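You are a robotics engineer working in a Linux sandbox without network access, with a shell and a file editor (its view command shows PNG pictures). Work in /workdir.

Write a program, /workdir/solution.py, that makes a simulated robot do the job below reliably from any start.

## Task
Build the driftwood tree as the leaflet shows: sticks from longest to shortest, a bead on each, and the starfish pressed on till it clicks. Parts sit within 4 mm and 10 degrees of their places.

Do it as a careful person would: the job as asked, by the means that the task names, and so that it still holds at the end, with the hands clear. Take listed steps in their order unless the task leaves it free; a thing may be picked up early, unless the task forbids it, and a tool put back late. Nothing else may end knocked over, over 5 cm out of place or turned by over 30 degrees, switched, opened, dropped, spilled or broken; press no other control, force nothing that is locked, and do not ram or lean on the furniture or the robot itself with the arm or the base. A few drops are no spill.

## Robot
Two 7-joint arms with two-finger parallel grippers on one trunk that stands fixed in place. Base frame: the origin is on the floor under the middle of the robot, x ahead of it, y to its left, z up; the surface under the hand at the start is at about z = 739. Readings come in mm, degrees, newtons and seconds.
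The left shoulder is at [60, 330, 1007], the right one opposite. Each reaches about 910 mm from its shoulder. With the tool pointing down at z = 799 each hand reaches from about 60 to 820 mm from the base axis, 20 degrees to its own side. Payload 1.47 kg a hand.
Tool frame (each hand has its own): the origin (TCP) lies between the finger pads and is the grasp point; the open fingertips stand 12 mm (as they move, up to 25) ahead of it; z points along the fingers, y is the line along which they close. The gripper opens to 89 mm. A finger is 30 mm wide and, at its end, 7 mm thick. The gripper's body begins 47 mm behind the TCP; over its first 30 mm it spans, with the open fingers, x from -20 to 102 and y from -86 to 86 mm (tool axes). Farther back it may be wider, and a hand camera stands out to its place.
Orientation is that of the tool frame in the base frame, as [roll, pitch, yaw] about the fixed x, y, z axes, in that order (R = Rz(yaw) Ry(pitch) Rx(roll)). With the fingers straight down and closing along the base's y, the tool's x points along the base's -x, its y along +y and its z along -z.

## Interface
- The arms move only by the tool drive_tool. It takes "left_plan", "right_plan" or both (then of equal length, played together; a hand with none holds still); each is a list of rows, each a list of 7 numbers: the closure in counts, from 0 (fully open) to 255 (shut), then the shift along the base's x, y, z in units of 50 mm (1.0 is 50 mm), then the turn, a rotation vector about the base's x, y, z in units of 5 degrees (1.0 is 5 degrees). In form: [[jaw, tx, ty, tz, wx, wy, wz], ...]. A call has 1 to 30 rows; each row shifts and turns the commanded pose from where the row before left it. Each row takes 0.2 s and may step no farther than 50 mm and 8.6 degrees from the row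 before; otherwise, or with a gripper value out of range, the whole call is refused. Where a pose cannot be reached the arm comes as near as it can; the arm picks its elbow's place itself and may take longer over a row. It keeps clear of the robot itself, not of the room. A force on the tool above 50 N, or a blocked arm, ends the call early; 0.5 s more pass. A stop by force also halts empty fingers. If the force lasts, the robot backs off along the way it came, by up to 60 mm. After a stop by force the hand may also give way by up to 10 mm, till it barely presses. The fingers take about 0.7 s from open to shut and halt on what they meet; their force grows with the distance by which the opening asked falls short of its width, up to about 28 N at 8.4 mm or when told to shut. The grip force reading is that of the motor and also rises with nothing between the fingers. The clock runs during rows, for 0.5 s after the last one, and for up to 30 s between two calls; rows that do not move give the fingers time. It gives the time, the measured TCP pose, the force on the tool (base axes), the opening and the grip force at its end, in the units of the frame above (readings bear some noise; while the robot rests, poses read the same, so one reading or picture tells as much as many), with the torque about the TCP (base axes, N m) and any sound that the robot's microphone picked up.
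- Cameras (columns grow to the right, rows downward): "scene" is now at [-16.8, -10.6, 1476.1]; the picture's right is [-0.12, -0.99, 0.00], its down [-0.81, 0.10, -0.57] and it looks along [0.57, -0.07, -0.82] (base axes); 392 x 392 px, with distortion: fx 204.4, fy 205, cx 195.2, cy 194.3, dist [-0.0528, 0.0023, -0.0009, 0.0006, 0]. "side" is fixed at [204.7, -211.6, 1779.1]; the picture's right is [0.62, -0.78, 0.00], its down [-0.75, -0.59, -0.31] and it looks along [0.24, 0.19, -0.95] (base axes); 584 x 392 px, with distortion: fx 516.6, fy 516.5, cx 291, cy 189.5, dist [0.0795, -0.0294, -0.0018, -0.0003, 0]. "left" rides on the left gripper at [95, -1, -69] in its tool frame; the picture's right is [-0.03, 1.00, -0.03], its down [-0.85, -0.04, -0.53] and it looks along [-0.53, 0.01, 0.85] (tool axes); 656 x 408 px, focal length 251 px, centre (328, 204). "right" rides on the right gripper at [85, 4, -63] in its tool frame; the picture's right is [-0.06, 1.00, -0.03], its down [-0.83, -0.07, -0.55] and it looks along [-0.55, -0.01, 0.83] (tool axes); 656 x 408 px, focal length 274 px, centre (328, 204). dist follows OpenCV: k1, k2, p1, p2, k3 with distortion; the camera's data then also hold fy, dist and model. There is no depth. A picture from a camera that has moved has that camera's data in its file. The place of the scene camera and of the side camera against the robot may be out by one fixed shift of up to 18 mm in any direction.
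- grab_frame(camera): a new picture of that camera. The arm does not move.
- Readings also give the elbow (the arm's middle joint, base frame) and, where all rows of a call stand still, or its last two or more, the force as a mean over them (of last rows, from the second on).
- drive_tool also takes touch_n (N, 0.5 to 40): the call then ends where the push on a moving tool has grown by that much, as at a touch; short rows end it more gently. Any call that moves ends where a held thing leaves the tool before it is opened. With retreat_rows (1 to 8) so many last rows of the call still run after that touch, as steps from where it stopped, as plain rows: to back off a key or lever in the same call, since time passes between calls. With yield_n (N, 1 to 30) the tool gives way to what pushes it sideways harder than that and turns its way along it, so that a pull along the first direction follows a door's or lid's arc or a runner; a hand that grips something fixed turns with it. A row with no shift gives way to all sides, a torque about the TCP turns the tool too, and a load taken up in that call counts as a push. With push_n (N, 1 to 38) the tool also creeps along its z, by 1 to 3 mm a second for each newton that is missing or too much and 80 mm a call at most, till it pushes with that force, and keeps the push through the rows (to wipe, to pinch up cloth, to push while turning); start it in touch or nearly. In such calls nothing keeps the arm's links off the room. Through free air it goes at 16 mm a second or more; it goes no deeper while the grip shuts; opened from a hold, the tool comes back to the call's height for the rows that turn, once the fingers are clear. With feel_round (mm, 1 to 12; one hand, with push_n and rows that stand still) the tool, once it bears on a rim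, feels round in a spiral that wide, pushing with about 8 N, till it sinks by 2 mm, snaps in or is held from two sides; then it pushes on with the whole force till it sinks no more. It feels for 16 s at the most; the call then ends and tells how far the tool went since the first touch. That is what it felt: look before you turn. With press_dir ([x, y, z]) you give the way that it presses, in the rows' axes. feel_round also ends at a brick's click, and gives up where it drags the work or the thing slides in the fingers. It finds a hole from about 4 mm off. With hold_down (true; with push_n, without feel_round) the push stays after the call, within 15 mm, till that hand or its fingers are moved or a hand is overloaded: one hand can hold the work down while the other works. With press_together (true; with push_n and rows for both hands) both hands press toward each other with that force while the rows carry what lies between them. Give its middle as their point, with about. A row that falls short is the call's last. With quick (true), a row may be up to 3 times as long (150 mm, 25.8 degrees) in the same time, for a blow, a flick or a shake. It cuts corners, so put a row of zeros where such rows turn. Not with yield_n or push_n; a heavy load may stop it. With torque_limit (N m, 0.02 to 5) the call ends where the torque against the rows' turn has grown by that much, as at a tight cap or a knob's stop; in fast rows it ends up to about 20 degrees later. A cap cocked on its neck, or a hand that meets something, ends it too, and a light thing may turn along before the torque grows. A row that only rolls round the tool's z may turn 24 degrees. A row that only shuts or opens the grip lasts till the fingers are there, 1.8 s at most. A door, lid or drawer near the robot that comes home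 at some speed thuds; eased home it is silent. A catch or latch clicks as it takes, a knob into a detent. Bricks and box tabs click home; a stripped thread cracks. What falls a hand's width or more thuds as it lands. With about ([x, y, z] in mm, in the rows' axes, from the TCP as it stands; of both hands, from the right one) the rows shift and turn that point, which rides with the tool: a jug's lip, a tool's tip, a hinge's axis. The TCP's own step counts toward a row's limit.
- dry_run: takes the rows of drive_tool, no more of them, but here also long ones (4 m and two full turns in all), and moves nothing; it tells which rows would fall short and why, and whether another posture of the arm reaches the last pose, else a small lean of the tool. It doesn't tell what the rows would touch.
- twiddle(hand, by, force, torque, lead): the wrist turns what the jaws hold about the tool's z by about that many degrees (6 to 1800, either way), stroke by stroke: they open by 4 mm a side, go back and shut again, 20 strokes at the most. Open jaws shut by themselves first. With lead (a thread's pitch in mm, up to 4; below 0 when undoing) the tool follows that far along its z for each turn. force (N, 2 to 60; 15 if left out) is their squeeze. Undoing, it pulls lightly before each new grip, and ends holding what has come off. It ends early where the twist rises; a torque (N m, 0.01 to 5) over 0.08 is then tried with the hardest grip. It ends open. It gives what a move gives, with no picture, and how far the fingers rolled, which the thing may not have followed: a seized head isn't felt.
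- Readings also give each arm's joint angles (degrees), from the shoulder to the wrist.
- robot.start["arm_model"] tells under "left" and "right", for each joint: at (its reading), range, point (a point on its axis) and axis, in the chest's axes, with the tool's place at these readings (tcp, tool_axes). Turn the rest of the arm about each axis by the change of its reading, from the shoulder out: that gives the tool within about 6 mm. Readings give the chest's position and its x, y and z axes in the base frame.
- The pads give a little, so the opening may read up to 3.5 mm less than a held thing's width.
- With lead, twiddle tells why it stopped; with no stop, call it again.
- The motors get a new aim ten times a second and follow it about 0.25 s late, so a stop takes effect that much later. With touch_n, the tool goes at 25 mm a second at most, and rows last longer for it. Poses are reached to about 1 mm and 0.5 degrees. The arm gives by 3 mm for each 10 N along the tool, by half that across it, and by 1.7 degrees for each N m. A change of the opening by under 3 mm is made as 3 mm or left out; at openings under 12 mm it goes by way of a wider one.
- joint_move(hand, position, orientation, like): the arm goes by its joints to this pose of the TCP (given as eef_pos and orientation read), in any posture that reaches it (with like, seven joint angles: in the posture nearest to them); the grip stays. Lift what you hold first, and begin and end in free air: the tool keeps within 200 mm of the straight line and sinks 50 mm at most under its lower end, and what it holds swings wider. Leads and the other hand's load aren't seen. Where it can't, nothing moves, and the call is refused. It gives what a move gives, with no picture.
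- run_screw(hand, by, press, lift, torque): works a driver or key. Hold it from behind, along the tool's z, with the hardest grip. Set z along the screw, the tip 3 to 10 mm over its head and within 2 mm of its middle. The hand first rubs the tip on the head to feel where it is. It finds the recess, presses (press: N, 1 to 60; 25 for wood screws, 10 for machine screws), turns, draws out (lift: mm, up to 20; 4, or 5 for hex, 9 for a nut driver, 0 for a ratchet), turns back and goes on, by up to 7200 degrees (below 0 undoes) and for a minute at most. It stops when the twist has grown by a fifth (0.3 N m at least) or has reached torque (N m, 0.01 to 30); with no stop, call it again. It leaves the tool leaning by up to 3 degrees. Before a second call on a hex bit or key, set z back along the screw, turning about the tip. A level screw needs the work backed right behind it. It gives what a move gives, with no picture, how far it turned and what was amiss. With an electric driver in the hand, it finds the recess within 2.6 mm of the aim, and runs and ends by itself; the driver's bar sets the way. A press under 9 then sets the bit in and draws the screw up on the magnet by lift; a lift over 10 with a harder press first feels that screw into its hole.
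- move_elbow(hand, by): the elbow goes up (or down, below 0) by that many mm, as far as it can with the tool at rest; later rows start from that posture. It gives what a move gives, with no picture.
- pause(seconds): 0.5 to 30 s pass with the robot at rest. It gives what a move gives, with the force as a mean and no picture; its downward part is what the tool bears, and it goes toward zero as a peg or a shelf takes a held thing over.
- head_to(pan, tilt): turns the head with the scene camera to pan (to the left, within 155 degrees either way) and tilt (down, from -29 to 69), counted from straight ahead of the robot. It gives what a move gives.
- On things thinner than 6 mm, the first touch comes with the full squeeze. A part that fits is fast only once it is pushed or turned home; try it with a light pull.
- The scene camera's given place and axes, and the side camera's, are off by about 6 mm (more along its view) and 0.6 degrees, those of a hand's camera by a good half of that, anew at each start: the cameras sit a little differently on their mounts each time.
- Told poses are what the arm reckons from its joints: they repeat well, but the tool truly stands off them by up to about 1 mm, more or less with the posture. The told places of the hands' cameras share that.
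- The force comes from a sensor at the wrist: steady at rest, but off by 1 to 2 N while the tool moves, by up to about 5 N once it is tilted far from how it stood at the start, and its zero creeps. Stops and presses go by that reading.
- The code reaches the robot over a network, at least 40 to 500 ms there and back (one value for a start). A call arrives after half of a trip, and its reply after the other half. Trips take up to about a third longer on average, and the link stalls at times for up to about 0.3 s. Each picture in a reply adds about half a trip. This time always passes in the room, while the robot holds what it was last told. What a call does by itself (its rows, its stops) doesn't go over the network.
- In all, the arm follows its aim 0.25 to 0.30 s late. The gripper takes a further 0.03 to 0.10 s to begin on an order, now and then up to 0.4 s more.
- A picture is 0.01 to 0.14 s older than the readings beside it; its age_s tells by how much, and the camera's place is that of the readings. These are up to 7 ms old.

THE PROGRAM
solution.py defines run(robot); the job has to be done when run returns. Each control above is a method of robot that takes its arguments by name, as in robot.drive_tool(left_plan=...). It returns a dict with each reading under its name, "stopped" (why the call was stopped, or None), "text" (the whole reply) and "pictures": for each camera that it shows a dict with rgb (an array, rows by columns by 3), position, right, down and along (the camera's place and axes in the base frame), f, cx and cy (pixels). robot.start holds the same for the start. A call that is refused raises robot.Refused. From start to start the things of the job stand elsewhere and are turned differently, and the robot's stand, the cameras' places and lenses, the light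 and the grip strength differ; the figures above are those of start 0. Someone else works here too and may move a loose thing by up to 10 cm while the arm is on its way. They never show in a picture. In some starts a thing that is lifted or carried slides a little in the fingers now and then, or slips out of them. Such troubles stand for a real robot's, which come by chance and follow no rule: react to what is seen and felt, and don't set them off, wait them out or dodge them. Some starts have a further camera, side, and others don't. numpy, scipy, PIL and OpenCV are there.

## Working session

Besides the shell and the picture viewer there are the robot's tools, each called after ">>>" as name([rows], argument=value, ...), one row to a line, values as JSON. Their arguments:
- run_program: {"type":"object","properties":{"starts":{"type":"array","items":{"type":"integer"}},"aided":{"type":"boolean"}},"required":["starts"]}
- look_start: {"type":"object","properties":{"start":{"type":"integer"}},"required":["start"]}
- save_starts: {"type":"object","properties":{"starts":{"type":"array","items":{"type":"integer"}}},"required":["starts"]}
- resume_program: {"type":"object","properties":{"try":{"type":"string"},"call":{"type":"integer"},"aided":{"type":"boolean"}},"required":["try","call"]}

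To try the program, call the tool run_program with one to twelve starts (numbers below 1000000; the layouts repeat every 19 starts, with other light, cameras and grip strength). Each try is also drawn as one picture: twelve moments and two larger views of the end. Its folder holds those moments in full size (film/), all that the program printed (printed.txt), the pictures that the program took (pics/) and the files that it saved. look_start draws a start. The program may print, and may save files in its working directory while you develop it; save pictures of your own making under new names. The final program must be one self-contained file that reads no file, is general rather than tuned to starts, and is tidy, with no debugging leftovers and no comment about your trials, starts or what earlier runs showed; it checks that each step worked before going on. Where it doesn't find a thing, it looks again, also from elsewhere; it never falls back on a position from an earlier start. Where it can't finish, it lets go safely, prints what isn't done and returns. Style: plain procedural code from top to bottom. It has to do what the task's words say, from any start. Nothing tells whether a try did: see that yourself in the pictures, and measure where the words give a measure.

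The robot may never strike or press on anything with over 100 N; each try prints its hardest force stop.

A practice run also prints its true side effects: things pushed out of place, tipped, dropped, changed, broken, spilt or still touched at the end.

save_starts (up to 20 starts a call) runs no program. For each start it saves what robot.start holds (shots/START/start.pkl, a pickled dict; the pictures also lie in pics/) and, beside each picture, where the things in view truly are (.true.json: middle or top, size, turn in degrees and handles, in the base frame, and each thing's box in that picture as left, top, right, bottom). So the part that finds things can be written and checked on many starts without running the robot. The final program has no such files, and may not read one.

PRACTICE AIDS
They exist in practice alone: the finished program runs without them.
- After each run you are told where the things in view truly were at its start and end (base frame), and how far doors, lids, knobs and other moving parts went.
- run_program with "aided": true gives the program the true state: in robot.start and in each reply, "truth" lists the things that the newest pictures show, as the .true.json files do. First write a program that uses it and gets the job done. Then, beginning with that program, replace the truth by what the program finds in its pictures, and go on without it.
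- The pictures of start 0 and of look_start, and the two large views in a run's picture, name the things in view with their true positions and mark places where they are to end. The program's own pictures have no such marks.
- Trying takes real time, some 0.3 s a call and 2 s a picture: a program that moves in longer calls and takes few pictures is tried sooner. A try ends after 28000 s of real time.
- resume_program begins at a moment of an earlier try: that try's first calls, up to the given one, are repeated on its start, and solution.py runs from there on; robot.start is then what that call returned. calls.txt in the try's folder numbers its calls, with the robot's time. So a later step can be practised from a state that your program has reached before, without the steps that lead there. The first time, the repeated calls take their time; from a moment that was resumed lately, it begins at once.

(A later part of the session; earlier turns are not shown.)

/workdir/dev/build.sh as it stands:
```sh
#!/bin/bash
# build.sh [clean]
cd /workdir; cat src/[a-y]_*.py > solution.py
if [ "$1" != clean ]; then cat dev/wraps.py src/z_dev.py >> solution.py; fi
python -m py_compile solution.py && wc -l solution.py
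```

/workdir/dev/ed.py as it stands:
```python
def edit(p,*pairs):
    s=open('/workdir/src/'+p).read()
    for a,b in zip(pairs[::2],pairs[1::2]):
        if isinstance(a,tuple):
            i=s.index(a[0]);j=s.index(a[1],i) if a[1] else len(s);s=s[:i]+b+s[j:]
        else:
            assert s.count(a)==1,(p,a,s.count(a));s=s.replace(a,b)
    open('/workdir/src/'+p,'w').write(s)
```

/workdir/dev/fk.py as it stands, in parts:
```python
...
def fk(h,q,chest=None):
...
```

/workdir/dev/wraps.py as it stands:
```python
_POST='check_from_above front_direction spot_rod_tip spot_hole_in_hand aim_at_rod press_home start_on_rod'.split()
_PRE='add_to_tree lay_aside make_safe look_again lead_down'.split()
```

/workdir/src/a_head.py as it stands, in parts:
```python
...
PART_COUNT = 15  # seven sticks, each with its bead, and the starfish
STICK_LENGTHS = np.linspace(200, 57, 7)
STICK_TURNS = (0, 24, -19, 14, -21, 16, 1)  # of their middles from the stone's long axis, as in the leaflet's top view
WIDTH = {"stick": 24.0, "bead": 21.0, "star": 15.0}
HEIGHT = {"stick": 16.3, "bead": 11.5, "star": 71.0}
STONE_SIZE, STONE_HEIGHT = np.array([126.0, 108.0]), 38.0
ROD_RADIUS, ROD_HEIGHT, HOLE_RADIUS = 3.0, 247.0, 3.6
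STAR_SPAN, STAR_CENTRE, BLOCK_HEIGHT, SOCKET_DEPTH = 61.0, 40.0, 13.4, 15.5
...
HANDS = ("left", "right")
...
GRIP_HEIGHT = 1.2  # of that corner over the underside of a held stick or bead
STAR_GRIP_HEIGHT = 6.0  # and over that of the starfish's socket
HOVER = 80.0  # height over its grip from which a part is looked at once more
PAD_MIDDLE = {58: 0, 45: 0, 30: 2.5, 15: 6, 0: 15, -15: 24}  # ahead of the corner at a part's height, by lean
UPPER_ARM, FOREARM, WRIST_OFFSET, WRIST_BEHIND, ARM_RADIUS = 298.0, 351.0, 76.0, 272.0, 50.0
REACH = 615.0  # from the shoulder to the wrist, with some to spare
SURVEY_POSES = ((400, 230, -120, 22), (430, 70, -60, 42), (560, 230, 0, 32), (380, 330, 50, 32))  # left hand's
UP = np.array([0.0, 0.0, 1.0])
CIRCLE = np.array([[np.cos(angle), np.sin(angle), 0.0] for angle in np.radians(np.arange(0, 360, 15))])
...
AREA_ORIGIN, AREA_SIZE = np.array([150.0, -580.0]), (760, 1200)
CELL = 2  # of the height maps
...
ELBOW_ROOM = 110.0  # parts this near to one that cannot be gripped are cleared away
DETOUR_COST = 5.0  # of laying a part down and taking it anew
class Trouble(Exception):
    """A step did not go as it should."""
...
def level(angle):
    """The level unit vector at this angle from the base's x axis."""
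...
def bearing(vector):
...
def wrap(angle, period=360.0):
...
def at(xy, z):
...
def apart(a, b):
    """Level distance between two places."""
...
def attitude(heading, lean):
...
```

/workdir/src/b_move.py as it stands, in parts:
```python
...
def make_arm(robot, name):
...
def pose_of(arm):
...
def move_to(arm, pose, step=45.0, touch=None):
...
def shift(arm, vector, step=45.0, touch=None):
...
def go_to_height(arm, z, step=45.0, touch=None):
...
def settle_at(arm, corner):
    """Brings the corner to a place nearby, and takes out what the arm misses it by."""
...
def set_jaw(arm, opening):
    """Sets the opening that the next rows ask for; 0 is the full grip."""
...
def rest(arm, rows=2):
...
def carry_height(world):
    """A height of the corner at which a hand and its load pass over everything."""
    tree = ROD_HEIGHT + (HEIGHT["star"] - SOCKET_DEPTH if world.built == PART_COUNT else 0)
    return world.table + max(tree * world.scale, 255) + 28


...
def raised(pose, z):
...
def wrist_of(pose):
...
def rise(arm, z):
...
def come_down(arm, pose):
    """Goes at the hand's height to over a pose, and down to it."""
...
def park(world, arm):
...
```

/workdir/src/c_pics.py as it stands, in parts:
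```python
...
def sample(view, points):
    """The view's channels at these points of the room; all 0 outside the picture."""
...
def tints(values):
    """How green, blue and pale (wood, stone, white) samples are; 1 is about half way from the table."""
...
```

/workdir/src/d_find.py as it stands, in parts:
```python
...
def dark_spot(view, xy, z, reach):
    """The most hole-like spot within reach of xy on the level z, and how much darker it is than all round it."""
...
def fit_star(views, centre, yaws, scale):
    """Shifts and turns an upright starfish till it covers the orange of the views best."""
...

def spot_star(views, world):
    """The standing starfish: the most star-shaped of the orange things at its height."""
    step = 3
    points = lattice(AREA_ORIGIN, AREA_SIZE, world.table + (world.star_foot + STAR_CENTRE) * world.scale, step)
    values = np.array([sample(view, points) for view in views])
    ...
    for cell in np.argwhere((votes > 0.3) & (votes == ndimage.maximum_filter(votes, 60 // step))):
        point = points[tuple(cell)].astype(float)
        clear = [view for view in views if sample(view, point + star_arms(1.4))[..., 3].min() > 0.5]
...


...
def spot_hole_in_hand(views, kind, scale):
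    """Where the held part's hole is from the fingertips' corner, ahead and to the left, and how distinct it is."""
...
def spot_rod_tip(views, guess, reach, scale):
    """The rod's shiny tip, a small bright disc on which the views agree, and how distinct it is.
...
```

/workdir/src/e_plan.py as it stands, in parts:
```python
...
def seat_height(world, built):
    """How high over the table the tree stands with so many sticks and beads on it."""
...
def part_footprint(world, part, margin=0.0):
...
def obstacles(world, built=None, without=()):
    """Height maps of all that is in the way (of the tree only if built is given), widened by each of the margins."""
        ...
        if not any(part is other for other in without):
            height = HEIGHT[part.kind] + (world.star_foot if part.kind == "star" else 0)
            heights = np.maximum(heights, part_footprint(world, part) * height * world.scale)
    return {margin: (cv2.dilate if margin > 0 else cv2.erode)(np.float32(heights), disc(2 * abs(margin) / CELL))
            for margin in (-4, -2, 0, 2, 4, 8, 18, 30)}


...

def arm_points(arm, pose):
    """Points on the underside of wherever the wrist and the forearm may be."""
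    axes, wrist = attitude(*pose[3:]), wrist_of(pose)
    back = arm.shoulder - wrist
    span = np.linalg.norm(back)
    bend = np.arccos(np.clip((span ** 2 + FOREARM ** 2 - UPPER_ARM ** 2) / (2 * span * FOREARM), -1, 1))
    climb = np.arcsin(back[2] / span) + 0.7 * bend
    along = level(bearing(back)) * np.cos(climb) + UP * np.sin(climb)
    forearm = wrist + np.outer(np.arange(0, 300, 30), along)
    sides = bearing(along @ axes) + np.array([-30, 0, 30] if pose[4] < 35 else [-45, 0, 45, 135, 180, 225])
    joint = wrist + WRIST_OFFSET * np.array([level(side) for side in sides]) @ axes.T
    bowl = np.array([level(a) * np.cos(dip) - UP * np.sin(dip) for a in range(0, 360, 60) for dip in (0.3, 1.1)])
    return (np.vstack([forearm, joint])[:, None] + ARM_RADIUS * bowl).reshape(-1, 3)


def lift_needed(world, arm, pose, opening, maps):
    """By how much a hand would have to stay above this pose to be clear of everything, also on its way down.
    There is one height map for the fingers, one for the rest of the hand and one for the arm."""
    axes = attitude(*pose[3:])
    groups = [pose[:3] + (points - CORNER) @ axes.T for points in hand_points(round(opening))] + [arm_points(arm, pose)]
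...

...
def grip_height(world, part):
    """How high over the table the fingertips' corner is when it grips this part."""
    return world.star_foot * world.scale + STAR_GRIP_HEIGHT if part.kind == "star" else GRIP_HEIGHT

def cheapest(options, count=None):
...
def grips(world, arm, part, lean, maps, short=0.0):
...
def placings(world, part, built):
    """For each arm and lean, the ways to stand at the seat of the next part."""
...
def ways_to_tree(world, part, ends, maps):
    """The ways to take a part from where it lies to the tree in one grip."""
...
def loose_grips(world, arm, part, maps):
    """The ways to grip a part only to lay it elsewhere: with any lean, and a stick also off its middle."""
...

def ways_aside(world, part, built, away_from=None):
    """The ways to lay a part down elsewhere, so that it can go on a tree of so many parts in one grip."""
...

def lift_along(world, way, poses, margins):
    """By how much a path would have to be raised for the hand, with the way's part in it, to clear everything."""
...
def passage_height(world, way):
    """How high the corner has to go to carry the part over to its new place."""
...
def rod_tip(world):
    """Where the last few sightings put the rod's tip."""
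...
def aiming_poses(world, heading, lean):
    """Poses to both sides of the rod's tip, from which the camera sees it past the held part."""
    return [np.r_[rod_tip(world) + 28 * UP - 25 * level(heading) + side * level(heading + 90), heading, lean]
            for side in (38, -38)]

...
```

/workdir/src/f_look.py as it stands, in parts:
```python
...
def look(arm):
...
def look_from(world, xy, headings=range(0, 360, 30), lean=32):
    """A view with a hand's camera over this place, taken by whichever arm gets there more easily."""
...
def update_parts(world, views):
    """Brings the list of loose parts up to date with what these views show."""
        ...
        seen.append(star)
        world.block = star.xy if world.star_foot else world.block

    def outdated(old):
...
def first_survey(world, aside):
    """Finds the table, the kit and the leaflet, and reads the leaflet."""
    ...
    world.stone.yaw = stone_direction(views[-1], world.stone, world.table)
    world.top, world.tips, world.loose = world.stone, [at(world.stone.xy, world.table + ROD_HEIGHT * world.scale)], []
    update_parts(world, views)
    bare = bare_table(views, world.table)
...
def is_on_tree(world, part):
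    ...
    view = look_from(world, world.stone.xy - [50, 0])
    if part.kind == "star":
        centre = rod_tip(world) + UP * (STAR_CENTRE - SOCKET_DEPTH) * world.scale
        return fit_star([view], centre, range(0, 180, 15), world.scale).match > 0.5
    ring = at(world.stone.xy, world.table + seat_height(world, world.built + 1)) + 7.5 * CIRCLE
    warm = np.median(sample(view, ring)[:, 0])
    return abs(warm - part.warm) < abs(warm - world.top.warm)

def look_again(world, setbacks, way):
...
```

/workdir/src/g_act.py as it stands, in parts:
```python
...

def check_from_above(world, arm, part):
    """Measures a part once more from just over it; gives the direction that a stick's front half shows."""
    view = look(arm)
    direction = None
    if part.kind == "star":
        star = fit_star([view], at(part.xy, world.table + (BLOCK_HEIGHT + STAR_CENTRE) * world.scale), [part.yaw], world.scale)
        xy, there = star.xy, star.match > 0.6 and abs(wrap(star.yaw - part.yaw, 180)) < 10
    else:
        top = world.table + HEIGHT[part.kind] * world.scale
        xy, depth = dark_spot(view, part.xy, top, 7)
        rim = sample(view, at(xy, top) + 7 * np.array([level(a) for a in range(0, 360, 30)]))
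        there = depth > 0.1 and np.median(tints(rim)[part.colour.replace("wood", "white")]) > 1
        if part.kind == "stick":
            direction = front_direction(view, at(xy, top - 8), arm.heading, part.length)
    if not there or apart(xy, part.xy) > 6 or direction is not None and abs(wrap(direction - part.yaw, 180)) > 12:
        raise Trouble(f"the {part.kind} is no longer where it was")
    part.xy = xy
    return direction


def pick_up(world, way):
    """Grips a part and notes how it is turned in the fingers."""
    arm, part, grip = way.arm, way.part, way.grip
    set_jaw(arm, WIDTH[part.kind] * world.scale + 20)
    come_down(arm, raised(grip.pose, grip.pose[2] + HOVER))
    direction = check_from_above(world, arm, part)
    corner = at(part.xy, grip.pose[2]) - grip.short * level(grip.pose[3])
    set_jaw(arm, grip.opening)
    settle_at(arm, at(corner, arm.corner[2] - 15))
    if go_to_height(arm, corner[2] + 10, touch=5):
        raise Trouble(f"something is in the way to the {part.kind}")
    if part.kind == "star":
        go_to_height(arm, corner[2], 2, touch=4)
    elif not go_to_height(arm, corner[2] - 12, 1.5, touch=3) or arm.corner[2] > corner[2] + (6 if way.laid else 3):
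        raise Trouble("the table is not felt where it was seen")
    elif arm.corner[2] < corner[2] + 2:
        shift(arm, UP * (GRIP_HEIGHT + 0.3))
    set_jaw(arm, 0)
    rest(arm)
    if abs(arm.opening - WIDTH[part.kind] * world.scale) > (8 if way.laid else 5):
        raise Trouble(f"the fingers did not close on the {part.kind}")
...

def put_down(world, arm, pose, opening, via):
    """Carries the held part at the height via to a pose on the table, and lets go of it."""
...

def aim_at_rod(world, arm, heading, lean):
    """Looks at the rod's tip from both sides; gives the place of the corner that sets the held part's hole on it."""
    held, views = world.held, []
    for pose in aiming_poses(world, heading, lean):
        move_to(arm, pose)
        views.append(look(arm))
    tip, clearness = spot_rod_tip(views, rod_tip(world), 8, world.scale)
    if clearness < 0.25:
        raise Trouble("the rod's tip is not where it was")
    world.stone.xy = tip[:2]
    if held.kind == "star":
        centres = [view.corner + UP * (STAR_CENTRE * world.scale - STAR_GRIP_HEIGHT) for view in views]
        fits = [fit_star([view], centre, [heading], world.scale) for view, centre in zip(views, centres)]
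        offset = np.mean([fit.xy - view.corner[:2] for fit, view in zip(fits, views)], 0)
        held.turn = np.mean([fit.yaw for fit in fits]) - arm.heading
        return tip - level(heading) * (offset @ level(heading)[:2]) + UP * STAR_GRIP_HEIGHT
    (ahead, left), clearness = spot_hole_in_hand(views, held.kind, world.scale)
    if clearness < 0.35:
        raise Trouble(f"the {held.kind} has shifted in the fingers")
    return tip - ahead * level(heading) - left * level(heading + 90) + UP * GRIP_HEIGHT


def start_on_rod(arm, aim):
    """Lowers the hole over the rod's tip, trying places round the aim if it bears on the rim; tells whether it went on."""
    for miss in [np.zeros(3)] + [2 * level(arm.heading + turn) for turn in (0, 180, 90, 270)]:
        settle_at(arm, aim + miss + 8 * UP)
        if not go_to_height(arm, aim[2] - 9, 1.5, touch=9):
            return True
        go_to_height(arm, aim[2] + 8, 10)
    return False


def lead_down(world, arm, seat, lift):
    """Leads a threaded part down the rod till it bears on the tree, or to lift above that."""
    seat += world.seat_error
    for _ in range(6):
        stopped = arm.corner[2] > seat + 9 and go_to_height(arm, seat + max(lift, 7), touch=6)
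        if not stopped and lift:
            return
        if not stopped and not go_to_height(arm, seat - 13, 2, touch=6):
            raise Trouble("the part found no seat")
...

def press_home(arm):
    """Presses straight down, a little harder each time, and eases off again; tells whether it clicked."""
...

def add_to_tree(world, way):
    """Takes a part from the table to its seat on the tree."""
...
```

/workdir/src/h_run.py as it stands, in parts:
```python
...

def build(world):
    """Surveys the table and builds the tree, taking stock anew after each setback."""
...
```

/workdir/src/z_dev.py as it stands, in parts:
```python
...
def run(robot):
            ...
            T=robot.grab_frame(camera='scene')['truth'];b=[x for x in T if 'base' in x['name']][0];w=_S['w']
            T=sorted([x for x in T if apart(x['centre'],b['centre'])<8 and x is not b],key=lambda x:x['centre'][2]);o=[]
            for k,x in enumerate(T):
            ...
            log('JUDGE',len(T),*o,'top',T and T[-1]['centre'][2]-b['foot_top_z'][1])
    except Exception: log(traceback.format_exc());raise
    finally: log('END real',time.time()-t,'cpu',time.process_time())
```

View /workdir/view/a.png

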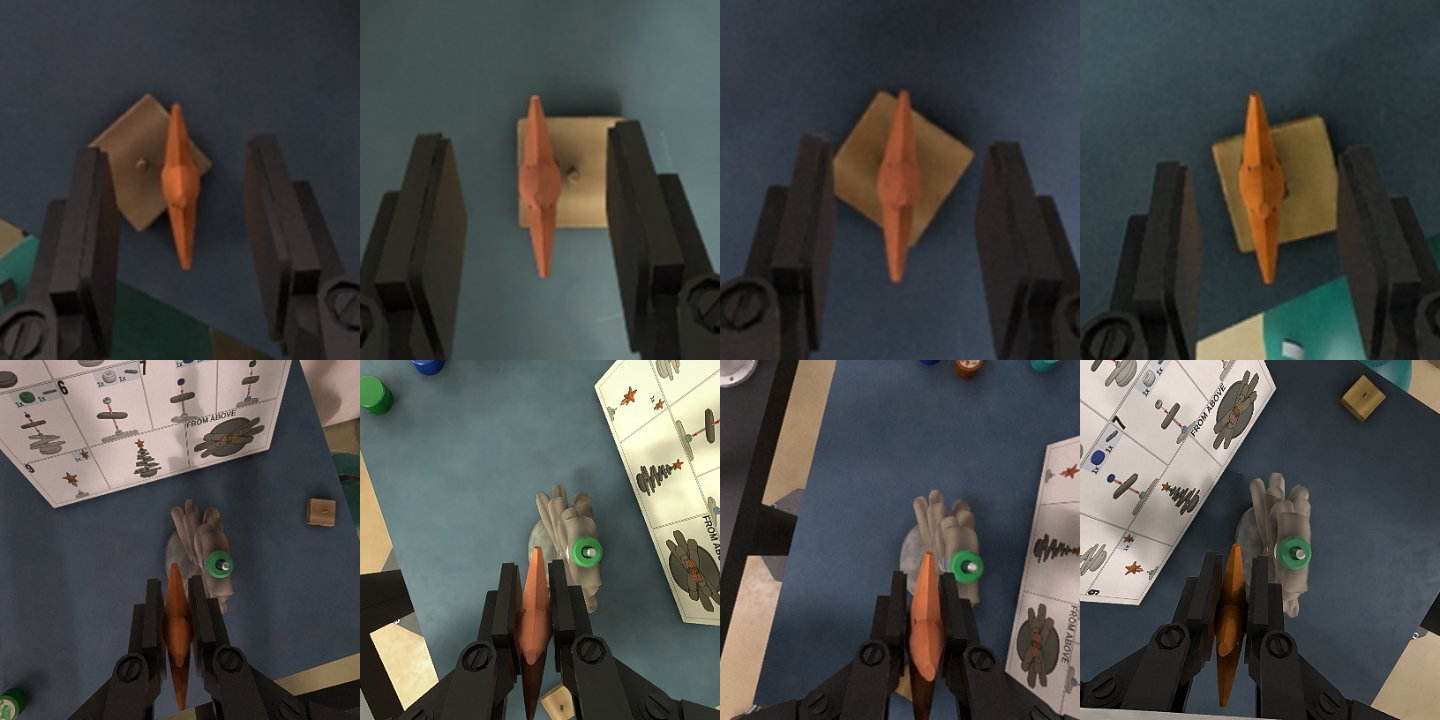

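```bash
cd /workdir && python - <<'E'
import sys;sys.path.insert(0,'dev')
from ed import edit
edit('a_head.py',
 '"stick": 16.3, "bead": 11.5','"stick": 16.0, "bead": 11.4',
 "STAR_GRIP_HEIGHT = 6.0  # and over that of the starfish's socket","STAR_GRIP_HEIGHT = 15.5  # and over that of the starfish's socket, clear of the peg of its block",
 "UPPER_ARM, FOREARM, WRIST_OFFSET, WRIST_BEHIND, ARM_RADIUS = 298.0, 351.0, 76.0, 272.0, 50.0\n",
 "UPPER_ARM, FOREARM, WRIST_OFFSET, WRIST_BEHIND, ARM_RADIUS = 298.0, 351.0, 76.0, 272.0, 48.0\n"
 "FOREARM_KINK, FOREARM_CRANK = 13.0, 52.0  # its angle from the line to the elbow, and its offset along the wrist's hinge\n")
edit('d_find.py',
 "def spot_star(",'''def star_foot(world, xy):
    """How high over the table a starfish stands at this place: it is first found on its block."""
    return BLOCK_HEIGHT * world.scale if world.block is None or apart(xy, world.block) < 35 else 0.0


def star_centre(world, xy):
    return at(xy, world.table + star_foot(world, xy) + STAR_CENTRE * world.scale)


def spot_star(''',
 "(world.star_foot + STAR_CENTRE)","(BLOCK_HEIGHT + STAR_CENTRE)",
 "point = points[tuple(cell)].astype(float)","point = star_centre(world, points[tuple(cell)])")
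edit('e_plan.py',
 ('            height = HEIGHT[part.kind] + (world','    return {margin'),
 '''            height = HEIGHT[part.kind] * world.scale + (star_foot(world, part.xy) if part.kind == "star" else 0)
            heights = np.maximum(heights, part_footprint(world, part) * height)
''',
 'world.star_foot * world.scale + STAR','star_foot(world, part.xy) + STAR',
 ("def arm_points","def lift_needed"),'''def arm_points(arm, pose):
    """Points on the underside of wherever the wrist and the forearm may be, as the elbow swivels."""
    tool, wrist = attitude(*pose[3:])[:, 2], wrist_of(pose)
    span = np.linalg.norm(arm.shoulder - wrist)
    back = (arm.shoulder - wrist) / span
    side = level(bearing(back) + 90)
    bend = np.arccos(np.clip((span ** 2 + FOREARM ** 2 - UPPER_ARM ** 2) / (2 * span * FOREARM), -1, 1))
    bend += np.radians(FOREARM_KINK)
    centres = []
    for swivel in np.radians([-45, 0, 45]):
        along = back * np.cos(bend) + (np.cross(back, side) * np.cos(swivel) + side * np.sin(swivel)) * np.sin(bend)
        hinge = np.cross(tool, along) / np.linalg.norm(np.cross(tool, along))
        centres += [out * along + way * FOREARM_CRANK * hinge for out in range(0, 200, 45) for way in (-1, 0, 1)]
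        centres += [way * WRIST_OFFSET * np.cross(hinge, tool) for way in ((1,) if pose[4] < 35 else (1, -1))]
    bowl = np.array([rim * np.cos(dip) - UP * np.sin(dip) for rim in CIRCLE[::4] for dip in (0.3, 1.1)])
    return (wrist + np.array(centres)[:, None] + ARM_RADIUS * bowl).reshape(-1, 3)


''',
 ("def ways_aside","def lift_along"),'''def free_places(world, part, maps, away_from=None):
    """The part as it would lie at each free place of the table, the handiest places first."""
    spots = np.vstack([part.xy, np.mgrid[300:700:20, -360:400:20].reshape(2, -1).T])
    reach = np.linspace(-0.5, 0.5, 15)[:, None] * (part.length - 20 if part.kind != "bead" else 0)
    free = world.table_top & (maps[30] == 0)
    if away_from:
        free &= ~part_footprint(world, away_from, ELBOW_ROOM)
    for xy in sorted(spots, key=lambda xy: apart(xy, part.xy) + 1.5 * apart(xy, (470, 0))):
        for yaw in range(0, 180, 180 if part.kind == "bead" else 15):
            if ndimage.map_coordinates(free, ((xy + reach * level(yaw)[:2] - AREA_ORIGIN) / CELL).T, order=0).all():
                yield Record(**{**vars(part), "xy": xy, "yaw": yaw})


def ways_aside(world, part, built, away_from=None):
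    """The ways to lay a part down elsewhere, so that it can go on a tree of so many parts in one grip.
    The worse the best one found, the longer the search goes on."""
    now, then = obstacles(world, world.built, [part]), obstacles(world, built, [part])
    ends = placings(world, part, built)
    starts = [(arm, grip) for arm in world.arms.values() for grip in loose_grips(world, arm, part, now)[:3]]
    ways = []
    for laid in free_places(world, part, then, away_from) if starts else ():
        for onward in cheapest(ways_to_tree(world, laid, ends, then), 1):
            cost = DETOUR_COST + onward.cost + apart(laid.xy, part.xy) / 300
            ways += cheapest([Record(arm=arm, part=part, grip=grip, end=end, laid=laid, cost=cost + grip.cost + end.cost)
                              for arm, grip in starts
                              for end in grips(world, arm, laid, grip.pose[4], now, grip.short)[:1]], 2)
        if len(ways) > 30 * max(1, min((way.cost - way.grip.cost - DETOUR_COST for way in ways), default=0)):
            break
    return ways


''')
edit('f_look.py',"        world.block = star.xy if world.star_foot else world.block\n","        world.block = star.xy if world.block is None else world.block\n",
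 "    world.top, world.tips, world.loose = world.stone, [at(world.stone.xy, world.table + ROD_HEIGHT * world.scale)], []\n",
 "    world.tips = [at(world.stone.xy, world.table + ROD_HEIGHT * world.scale)]\n    world.top, world.loose, world.block = world.stone, [], None\n")
edit('g_act.py',
 ("def check_from_above","def put_down"),'''def check_from_above(world, arm, part):
    """Measures a part's place once more from just over it."""
    view = look(arm)
    if part.kind == "star":
        star = fit_star([view], star_centre(world, part.xy), [part.yaw], world.scale)
        xy, there = star.xy, star.match > 0.6 and abs(wrap(star.yaw - part.yaw, 180)) < 10
        part.match = 0  # any later sighting takes its place
    else:
        top = world.table + HEIGHT[part.kind] * world.scale
        xy, depth = dark_spot(view, part.xy, top, 7)
        rim = sample(view, at(xy, top) + 7 * CIRCLE)
        there = depth > 0.1 and np.median(tints(rim)[part.colour.replace("wood", "white")]) > 1
    if not there or apart(xy, part.xy) > 6:
        raise Trouble(f"the {part.kind} is no longer where it was")
    part.xy = xy


def pick_up(world, way):
    """Comes down round a part, feels for the table and grips."""
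    arm, part, grip = way.arm, way.part, way.grip
    set_jaw(arm, WIDTH[part.kind] * world.scale + 20)
    come_down(arm, raised(grip.pose, grip.pose[2] + HOVER))
    check_from_above(world, arm, part)
    corner = at(part.xy, grip.pose[2]) - grip.short * level(grip.pose[3])
    set_jaw(arm, grip.opening)
    settle_at(arm, at(corner, arm.corner[2] - 15))
    if go_to_height(arm, corner[2] + (0 if part.kind == "star" else 10), touch=5):
        raise Trouble(f"something is in the way to the {part.kind}")
    if part.kind != "star":
        if not go_to_height(arm, corner[2] - 12, 1.5, touch=3) or arm.corner[2] > corner[2] + (6 if way.laid else 3):
            raise Trouble("the table is not felt where it was seen")
        if arm.corner[2] < corner[2] + 2:
            shift(arm, UP * (GRIP_HEIGHT + 0.3))
    set_jaw(arm, 0)
    rest(arm)
    if abs(arm.opening - WIDTH[part.kind] * world.scale) > (8 if way.laid else 5):
        raise Trouble(f"the fingers did not close on the {part.kind}")
    world.held = Record(part=part, home=pose_of(arm), opening=grip.opening, on_rod=False)
    shift(arm, 25 * UP, 10)


''',
 ("def aim_at_rod","def press_home"),'''def aim_at_rod(world, arm, heading, lean):
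    """Looks at the rod's tip from both sides; gives the pose that sets the held part's hole on it."""
    kind, views = world.held.part.kind, []
    for pose in aiming_poses(world, heading, lean):
        move_to(arm, pose)
        views.append(look(arm))
    tip, clearness = spot_rod_tip(views, rod_tip(world), 8, world.scale)
    if clearness > 0.45:
        world.tips.append(tip)
        world.stone.xy = rod_tip(world)[:2]
    elif len(world.tips) > 2:
        tip = rod_tip(world)
    elif clearness < 0.25:
        raise Trouble("the rod's tip is not in sight")
    if kind == "star":
        centres = [view.corner + UP * (STAR_CENTRE * world.scale - STAR_GRIP_HEIGHT) for view in views]
        fits = [fit_star([view], centre, [heading], world.scale) for view, centre in zip(views, centres)]
        ahead = np.mean([fit.xy - view.corner[:2] for fit, view in zip(fits, views)], 0) @ level(heading)[:2]
        heading -= np.mean([fit.yaw for fit in fits]) - arm.heading
        return np.r_[tip - ahead * level(heading) + UP * STAR_GRIP_HEIGHT, heading, lean]
    (ahead, left), clearness = spot_hole_in_hand(views, kind, world.scale)
    if clearness < 0.35:
        raise Trouble(f"the {kind} has shifted in the fingers")
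    return np.r_[tip - ahead * level(heading) - left * level(heading + 90) + UP * GRIP_HEIGHT, heading, lean]


def start_on_rod(arm, aim):
    """Lowers the hole over the rod's tip, trying places round the aim if it bears on the rim; tells whether it went on."""
    move_to(arm, raised(aim, aim[2] + 14))
    for miss, turn in ((0, 0), (2, 0), (2, 180), (2, 90), (2, 270), (4, 0), (4, 180)):
        settle_at(arm, aim[:3] + miss * level(arm.heading + turn) + 8 * UP)
        if not go_to_height(arm, aim[2] - 9, 1.5, touch=9) or arm.corner[2] < aim[2] - 6:
            return True
        go_to_height(arm, aim[2] + 8, 10)
    return False


def lead_down(world, arm, seat, lift):
    """Leads a threaded part down the rod till it bears on the tree, or to lift above that; tells whether it bears."""
    seat += world.seat_error
    for _ in range(6):
        stopped = arm.corner[2] > seat + 9 and go_to_height(arm, seat + max(lift, 7), touch=6)
        if not stopped and (lift or not go_to_height(arm, seat - 10, 2, touch=6)):
            return False
        if arm.corner[2] < seat + 6:
            world.seat_error += (arm.corner[2] - seat) / 2
            return True
        rest(arm)
        shift(arm, UP + np.clip(at(arm.force, 0) * 0.3, -1.2, 1.2))
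    return False


''',
 ("def add_to_tree",None),'''def count_in(world, part):
    world.loose = [other for other in world.loose if other is not part]
    world.top, world.built, world.failed = part, world.built + 1, []


def add_to_tree(world, way):
    """Takes a part from the table to its seat on the tree."""
    arm, part, end = way.arm, way.part, way.end
    pick_up(world, way)
    rise(arm, carry_height(world))
    world.held.on_rod = any(start_on_rod(arm, aim_at_rod(world, arm, *end.pose[3:])) for _ in range(2))
    if not world.held.on_rod:
        raise Trouble("the hole does not go over the rod")
    seated = press_home(arm) if part.kind == "star" else lead_down(world, arm, end.pose[2], end.lift)
    world.clicked = seated and part.kind == "star"
    let_go(world, arm, end.opening)
    if not seated and not is_on_tree(world, part):
        raise Trouble(f"the {part.kind} is not on the tree")
    count_in(world, part)


def lay_aside(world, way):
    pick_up(world, way)
    put_down(world, way.arm, way.end.pose, way.end.opening, passage_height(world, way))
    way.part.xy, way.part.yaw = way.laid.xy, way.laid.yaw
    update_parts(world, [look_from(world, way.laid.xy)])


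def resting_pose(world, arm, held):
    """Where to put a held part back: where it lay, but the starfish on the bare table, away from its peg."""
    if held.part.kind == "star":
        maps = obstacles(world, world.built, [held.part])
        for laid in free_places(world, held.part, maps):
            for stance in grips(world, arm, laid, arm.lean, maps):
                if stance.cost < 1.5:
                    return stance.pose
    return held.home


def make_safe(world):
    """After trouble: a part still held goes back on the table, and the hands rise clear."""
    for arm in world.arms.values():
        if arm.jaw == 255:
            held, world.held = world.held, None
            if held and arm.opening > 5 and not held.on_rod and arm.corner[2] > held.home[2] + 5:
                put_down(world, arm, resting_pose(world, arm, held), held.opening, carry_height(world))
            else:
                let_go(world, arm, max(arm.opening, 20) + 8)
        rise(arm, carry_height(world))


''')
edit('b_move.py',
 """    tree = ROD_HEIGHT + (HEIGHT["star"] - SOCKET_DEPTH if world.built == PART_COUNT else 0)
    return world.table + max(tree * world.scale, 255) + 28
""","""    tree = ROD_HEIGHT + (HEIGHT["star"] - SOCKET_DEPTH if world.topped else 0)
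    return world.table + max(tree * world.scale, 255) + 28 + 10 * (world.built == PART_COUNT - 1)
""")
edit('e_plan.py',"    return [np.r_[rod_tip(world) + 28 * UP - 25 * level(heading) + side * level(heading + 90), heading, lean]\n            for side in (38, -38)]",
 "    middle = rod_tip(world) + (38 if world.built == PART_COUNT - 1 else 28) * UP - 25 * level(heading)\n    return [np.r_[middle + side * level(heading + 90), heading, lean] for side in (38, -38)]")
edit('g_act.py',"""    seated = press_home(arm) if part.kind == "star" else lead_down(world, arm, end.pose[2], end.lift)
    world.clicked = seated and part.kind == "star"
""","""    if part.kind == "star":
        world.topped = True
        seated = world.clicked = press_home(arm)
    else:
        seated = lead_down(world, arm, end.pose[2], end.lift)
""")
edit('h_run.py',("def build(",None),'''def take_stock(world, setbacks, way):
    """After a setback, on the given way if any: finds out where things are now."""
    make_safe(world)
    if way and not way.laid and is_on_tree(world, way.part):
        count_in(world, way.part)
    elif world.colours:
        look_again(world, setbacks, way)


def build(world):
    """Surveys the table and builds the tree, taking stock anew after each setback."""
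    setbacks, detours, way = 0, 0, None
    while not world.clicked and setbacks < 8 and detours < 12:
        try:
            if setbacks:
                take_stock(world, setbacks, way)
            way = None
            if not world.colours:
                first_survey(world, 35 * ((setbacks + 1) % 3 - 1))
            elif world.built == PART_COUNT:
                press_from_above(world)
            else:
                way = choose_way(world)
                if way.laid:
                    lay_aside(world, way)
                else:
                    add_to_tree(world, way)
                detours = detours + 1 if way.laid else 0
            setbacks = 0
        except Trouble as trouble:
            print(f"Setback: {trouble}.")
            setbacks += 1
            world.failed += [way] if way else []


def run(robot):
    world = Record(arms={name: make_arm(robot, name) for name in HANDS}, table=739.0, scale=1.16, colours=None,
                   built=0, loose=[], held=None, failed=[], seat_error=0.0, topped=False, clicked=False)
    build(world)
    try:
        make_safe(world)
        for arm in world.arms.values():
            park(world, arm)
    except Trouble as trouble:
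        print(f"The hands may not be clear: {trouble}.")
    if world.clicked:
        print("The tree is built.")
    elif world.built == PART_COUNT:
        print("Not done: the starfish is on the rod but has not clicked home.")
    else:
        print(f"Not done: {7 - (world.built + 1) // 2} sticks, {7 - world.built // 2} beads and the starfish are not on the tree.")
''')
E
sed -i 's/front_direction/is_on_tree/' dev/wraps.py; sed -i "s/look_again lead_down/lead_down press_from_above/" dev/wraps.py
sed -i "s/^    out=\[\]$/    out=[];w.tips=[at(w.stone.xy,w.table+247*w.scale)];w.topped=False;w.failed=[]/" dev/plan_sim.py
dev/build.sh; cat dev/both.sh; time dev/both.sh dev/plan_sim.py | cut -c1-700
```

```text
1446 solution.py
#!/bin/bash
export OMP_NUM_THREADS=1 OPENBLAS_NUM_THREADS=1
python $1 $(seq 0 9) > /tmp/a.txt 2>&1 &  python $1 $(seq 10 18) > /tmp/b.txt 2>&1; wait; cat /tmp/a.txt /tmp/b.txt
0 [@0 ASIDE b [654 -88]->[620  40] lean 58 sh 0 g4 10 7s] [@0 ASIDE s0 [624 208]->[580 200] lean 15 sh 6 g0 7 2s] bead9l:5+0 star14r:1+0 15 s
1 [@0 ASIDE b [608 -26]->[ 520 -100] lean 30 sh 2 g4 9 6s] [@4 ASIDE s2 [332 276]->[460 120] lean 0 sh 15 g1 8 2s] [@6 ASIDE s3 [ 596 -167]->[ 460 -180] lean 0 sh 34 g3 10 1s] star14r:2+0 17 s
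2 [@2 ASIDE s1 [498 245]->[380 -20] lean 30 sh 2 g1 9 2s] star14r:0+1 8 s
3 [@0 ASIDE s5 [500 -79]->[ 480 -100] lean 15 sh 6 g1 7 1s] stic2l:5+0 [@4 ASIDE s2 [ 577 -141]->[ 400 -180] lean 15 sh 28 g2 10 3s] [@6 ASIDE s3 [564 282]->[480 220] lean 30 sh 2 g4 11 1s] star14r:0+1 12 s
4 [@6 ASIDE s3 [575 334]->[520 100] lean 30 sh 40 g4 12 1s] [@8 ASIDE s4 [ 561 -166]->[ 520 -140] lean 0 sh 46 g3 12 2s] [@12 ASIDE s6 [ 437 -173]->[ 460 -140] lean 15 sh 6 g3 9 1s] star14r:0+1 12 s
5 [@0 ASIDE s6 [626  76]->[640 140] lean 30 sh 12 g15 22 2s] [@0 ASIDE s0 [501 244]->[520 200] lean 0 sh 15 g1 10 2s] [@6 ASIDE s3 [658 -68]->[ 460 -200] lean 15 sh 28 g6 13 1s] star14r:0+1 11 s
6 [@0 ASIDE s1 [583 137]->[440 100] lean 15 sh 6 g2 9 2s] [@0 ASIDE s0 [388 280]->[400 300] lean 30 sh 2 g0 7 2s] stic4l:4+1 [@6 ASIDE s3 [594 -75]->[580 -80] lean 15 sh 6 g1 9 1s] [@12 ASIDE s6 [ 511 -163]->[ 480 -140] lean 15 sh 23 g2 8 1s] star14r:0+0 14 s
7 [@0 ASIDE s0 [486 344]->[480 260] lean -15 sh 24 g2 8 2s] [@2 ASIDE s1 [372 331]->[440 200] lean 0 sh 15 g1 8 2s] [@4 ASIDE s2 [622 -96]->[540 -40] lean 30 sh 47 g5 11 1s] stic12l:4+1 star14r:0+1 12 s
8 [@4 ASIDE s2 [568 -21]->[380  40] lean 15 sh 6 g1 8 2s] [@6 ASIDE s3 [549 427]->[500 300] lean 30 sh 2 g1 9 1s] [@12 ASIDE s6 [587 237]->[480   0] lean 30 sh 11 g5 12 1s] bead13r:5+0 star14r:0+0 10 s
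9 [@0 ASIDE b [461 -28]->[ 400 -160] lean 30 sh 2 g4 10 6s] [@2 ASIDE s1 [615 -28]->[460 280] lean 45 sh 59 g3 11 2s] [@4 ASIDE s2 [600 310]->[540 300] lean 30 sh 28 g2 9 2s] [@10 ASIDE s5 [307 362]->[360 160] lean -15 sh 24 g2 9 1s] star14r:1+0 16 s
10 [@0 ASIDE b [608   6]->[520 100] lean 30 sh 2 g2 8 4s] [@4 ASIDE s2 [476 193]->[460 140] lean 30 sh 2 g1 8 1s] [@6 ASIDE s3 [582 250]->[540 160] lean 30 sh 2 g1 8 1s] star14r:0+0 12 s
11 [@0 ASIDE b [704  11]->[600 -40] lean 30 sh 2 g2 8 7s] [@0 ASIDE s0 [720 305]->[380 200] lean 0 sh 15 g4 14 1s] [@4 ASIDE s2 [612 302]->[612 302] lean 30 sh 2 g1 9 2s] [@6 ASIDE s3 [ 654 -163]->[ 480 -140] lean 15 sh 48 g5 12 1s] [@14 ASIDE s [ 593 -189]->[480 -20] lean 30 sh 2 g0 7 1s] star14l:0+0 16 s
12 [@0 ASIDE s0 [557 146]->[620 200] lean 30 sh 2 g1 8 3s] [@4 ASIDE s2 [664  90]->[600 100] lean 15 sh 6 g4 12 3s] [@10 ASIDE s5 [794 213]->[560 100] lean 58 sh 25 g16 23 1s] star14r:2+0 16 s
13 [@4 ASIDE s2 [509 190]->[520 200] lean 30 sh 2 g1 7 2s] star14r:0+1 9 s
14 [@0 ASIDE b [423 -35]->[ 380 -100] lean 58 sh 0 g3 10 7s] [@2 ASIDE s1 [507 265]->[500 140] lean 30 sh 2 g1 9 2s] [@4 ASIDE s2 [719 327]->[500 140] lean 30 sh 47 g1 9 2s] star14r:3+1 18 s
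15 [@0 ASIDE b [549  -7]->[520  80] lean 30 sh 2 g0 6 5s] [@0 ASIDE s0 [348 213]->[360 140] lean 15 sh 6 g1 7 2s] [@2 ASIDE s1 [473 231]->[440 160] lean 30 sh 2 g1 8 2s] [@10 ASIDE s5 [ 556 -116]->[ 556 -116] lean 0 sh 28 g3 9 1s] bead13l:5+0 star14r:1+0 16 s
16 [@0 ASIDE s0 [494 113]->[380 200] lean 30 sh 2 g2 8 2s] [@2 ASIDE s1 [ 559 -291]->[ 440 -220] lean 0 sh 67 g4 11 2s] [@4 ASIDE s2 [612 102]->[460  20] lean 30 sh 2 g1 8 1s] [@6 ASIDE s3 [445 114]->[460  60] lean 30 sh 2 g0 7 1s] bead11r:4+0 star14r:1+0 12 s
17 [@0 ASIDE b [455 -48]->[400 -60] lean 30 sh 2 g0 5 7s] [@6 ASIDE s3 [367 290]->[340 240] lean 15 sh 47 g4 9 1s] [@11 ASIDE b [606  95]->[640  40] lean 30 sh 2 g3 9 4s] star14r:1+0 21 s
18 [@0 ASIDE b [608  69]->[440 -40] lean 30 sh 2 g26 32 6s] stic6l:5+0 stic12r:4+1 star14r:0+1 14 s
real	2m14.399s
user	4m15.801s
sys	0m4.521s
```

```bash
cd /workdir && python - <<'E'
import sys;sys.path.insert(0,'dev')
from ed import edit
edit('h_run.py',"""    if way and not way.laid and is_on_tree(world, way.part):
        count_in(world, way.part)
    elif world.colours:
        look_again(world, setbacks, way)
""","""    if world.carried and is_on_tree(world, world.carried):
        count_in(world, world.carried)
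    elif world.colours:
        world.carried = None
        look_again(world, setbacks, way)
""","built=0, loose=[], held=None, failed","built=0, loose=[], held=None, carried=None, failed")
edit('g_act.py',"world.top, world.built, world.failed = part, world.built + 1, []","world.top, world.built, world.carried, world.failed = part, world.built + 1, None, []",
"    pick_up(world, way)\n    rise(arm, carry_height(world))","    pick_up(world, way)\n    world.carried = part\n    rise(arm, carry_height(world))")
edit('z_dev.py',("            T=sorted([x","    except Exception: log"),"""            o=[];A=[x for x in T if x is not b and x['name'][:3] in('dri','sea','sta')]
            for x in sorted([x for x in A if apart(x['centre'],b['centre'])<8 and 'bead' not in x['name']],key=lambda x:x['centre'][2]):
                k=7 if 'star' in x['name'] else abs(STICK_LENGTHS-x['size'][0]/w.scale).argmin()
                dz=x['centre'][2]-(b['foot_top_z'][1]+20*w.scale if k==7 else b['foot_top_z'][0]+seat_height(w,2*k)+8*w.scale)
                o.append('%d:%+d/z%+d'%(k,wrap(x['yaw']-b['yaw']-(STICK_TURNS+(0,))[k],180),round(dz))+(' T%d'%x['tilt'] if x['tilt']>2 else '')+(' off%.0f'%apart(x['centre'],b['centre']) if apart(x['centre'],b['centre'])>2.5 else ''))
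            log('JUDGE',*o,'loose',[(x['name'][:5],x['centre']) for x in A if apart(x['centre'],b['centre'])>=8])
""")
E
cat > dev/sum.sh <<'E'
#!/bin/bash
# sum.sh RUN : outcome of each start
for d in $(ls -dv /workdir/runs/$1_start*); do echo "== ${d##*start}: asides $(grep -c '>lay_aside' $d/log.txt) dry $(grep -c DRY $d/log.txt) refused $(grep -c REFUSED $d/log.txt)"; grep -e PRINT -e JUDGE -e Traceback -e Error -e "END real" -e "-> False" -e "is_on_tree" $d/log.txt | sed 's/PRINT //' | cut -c1-170 | head -${2:-14}; grep -o -e "^[0-9]* .*leant[^']*" -e "^[0-9]* .*thud" $d/log.txt | sed -E 's/ F .*\{//' | head -4; done
E
chmod +x dev/sum.sh; dev/build.sh
```

```text
1450 solution.py
```

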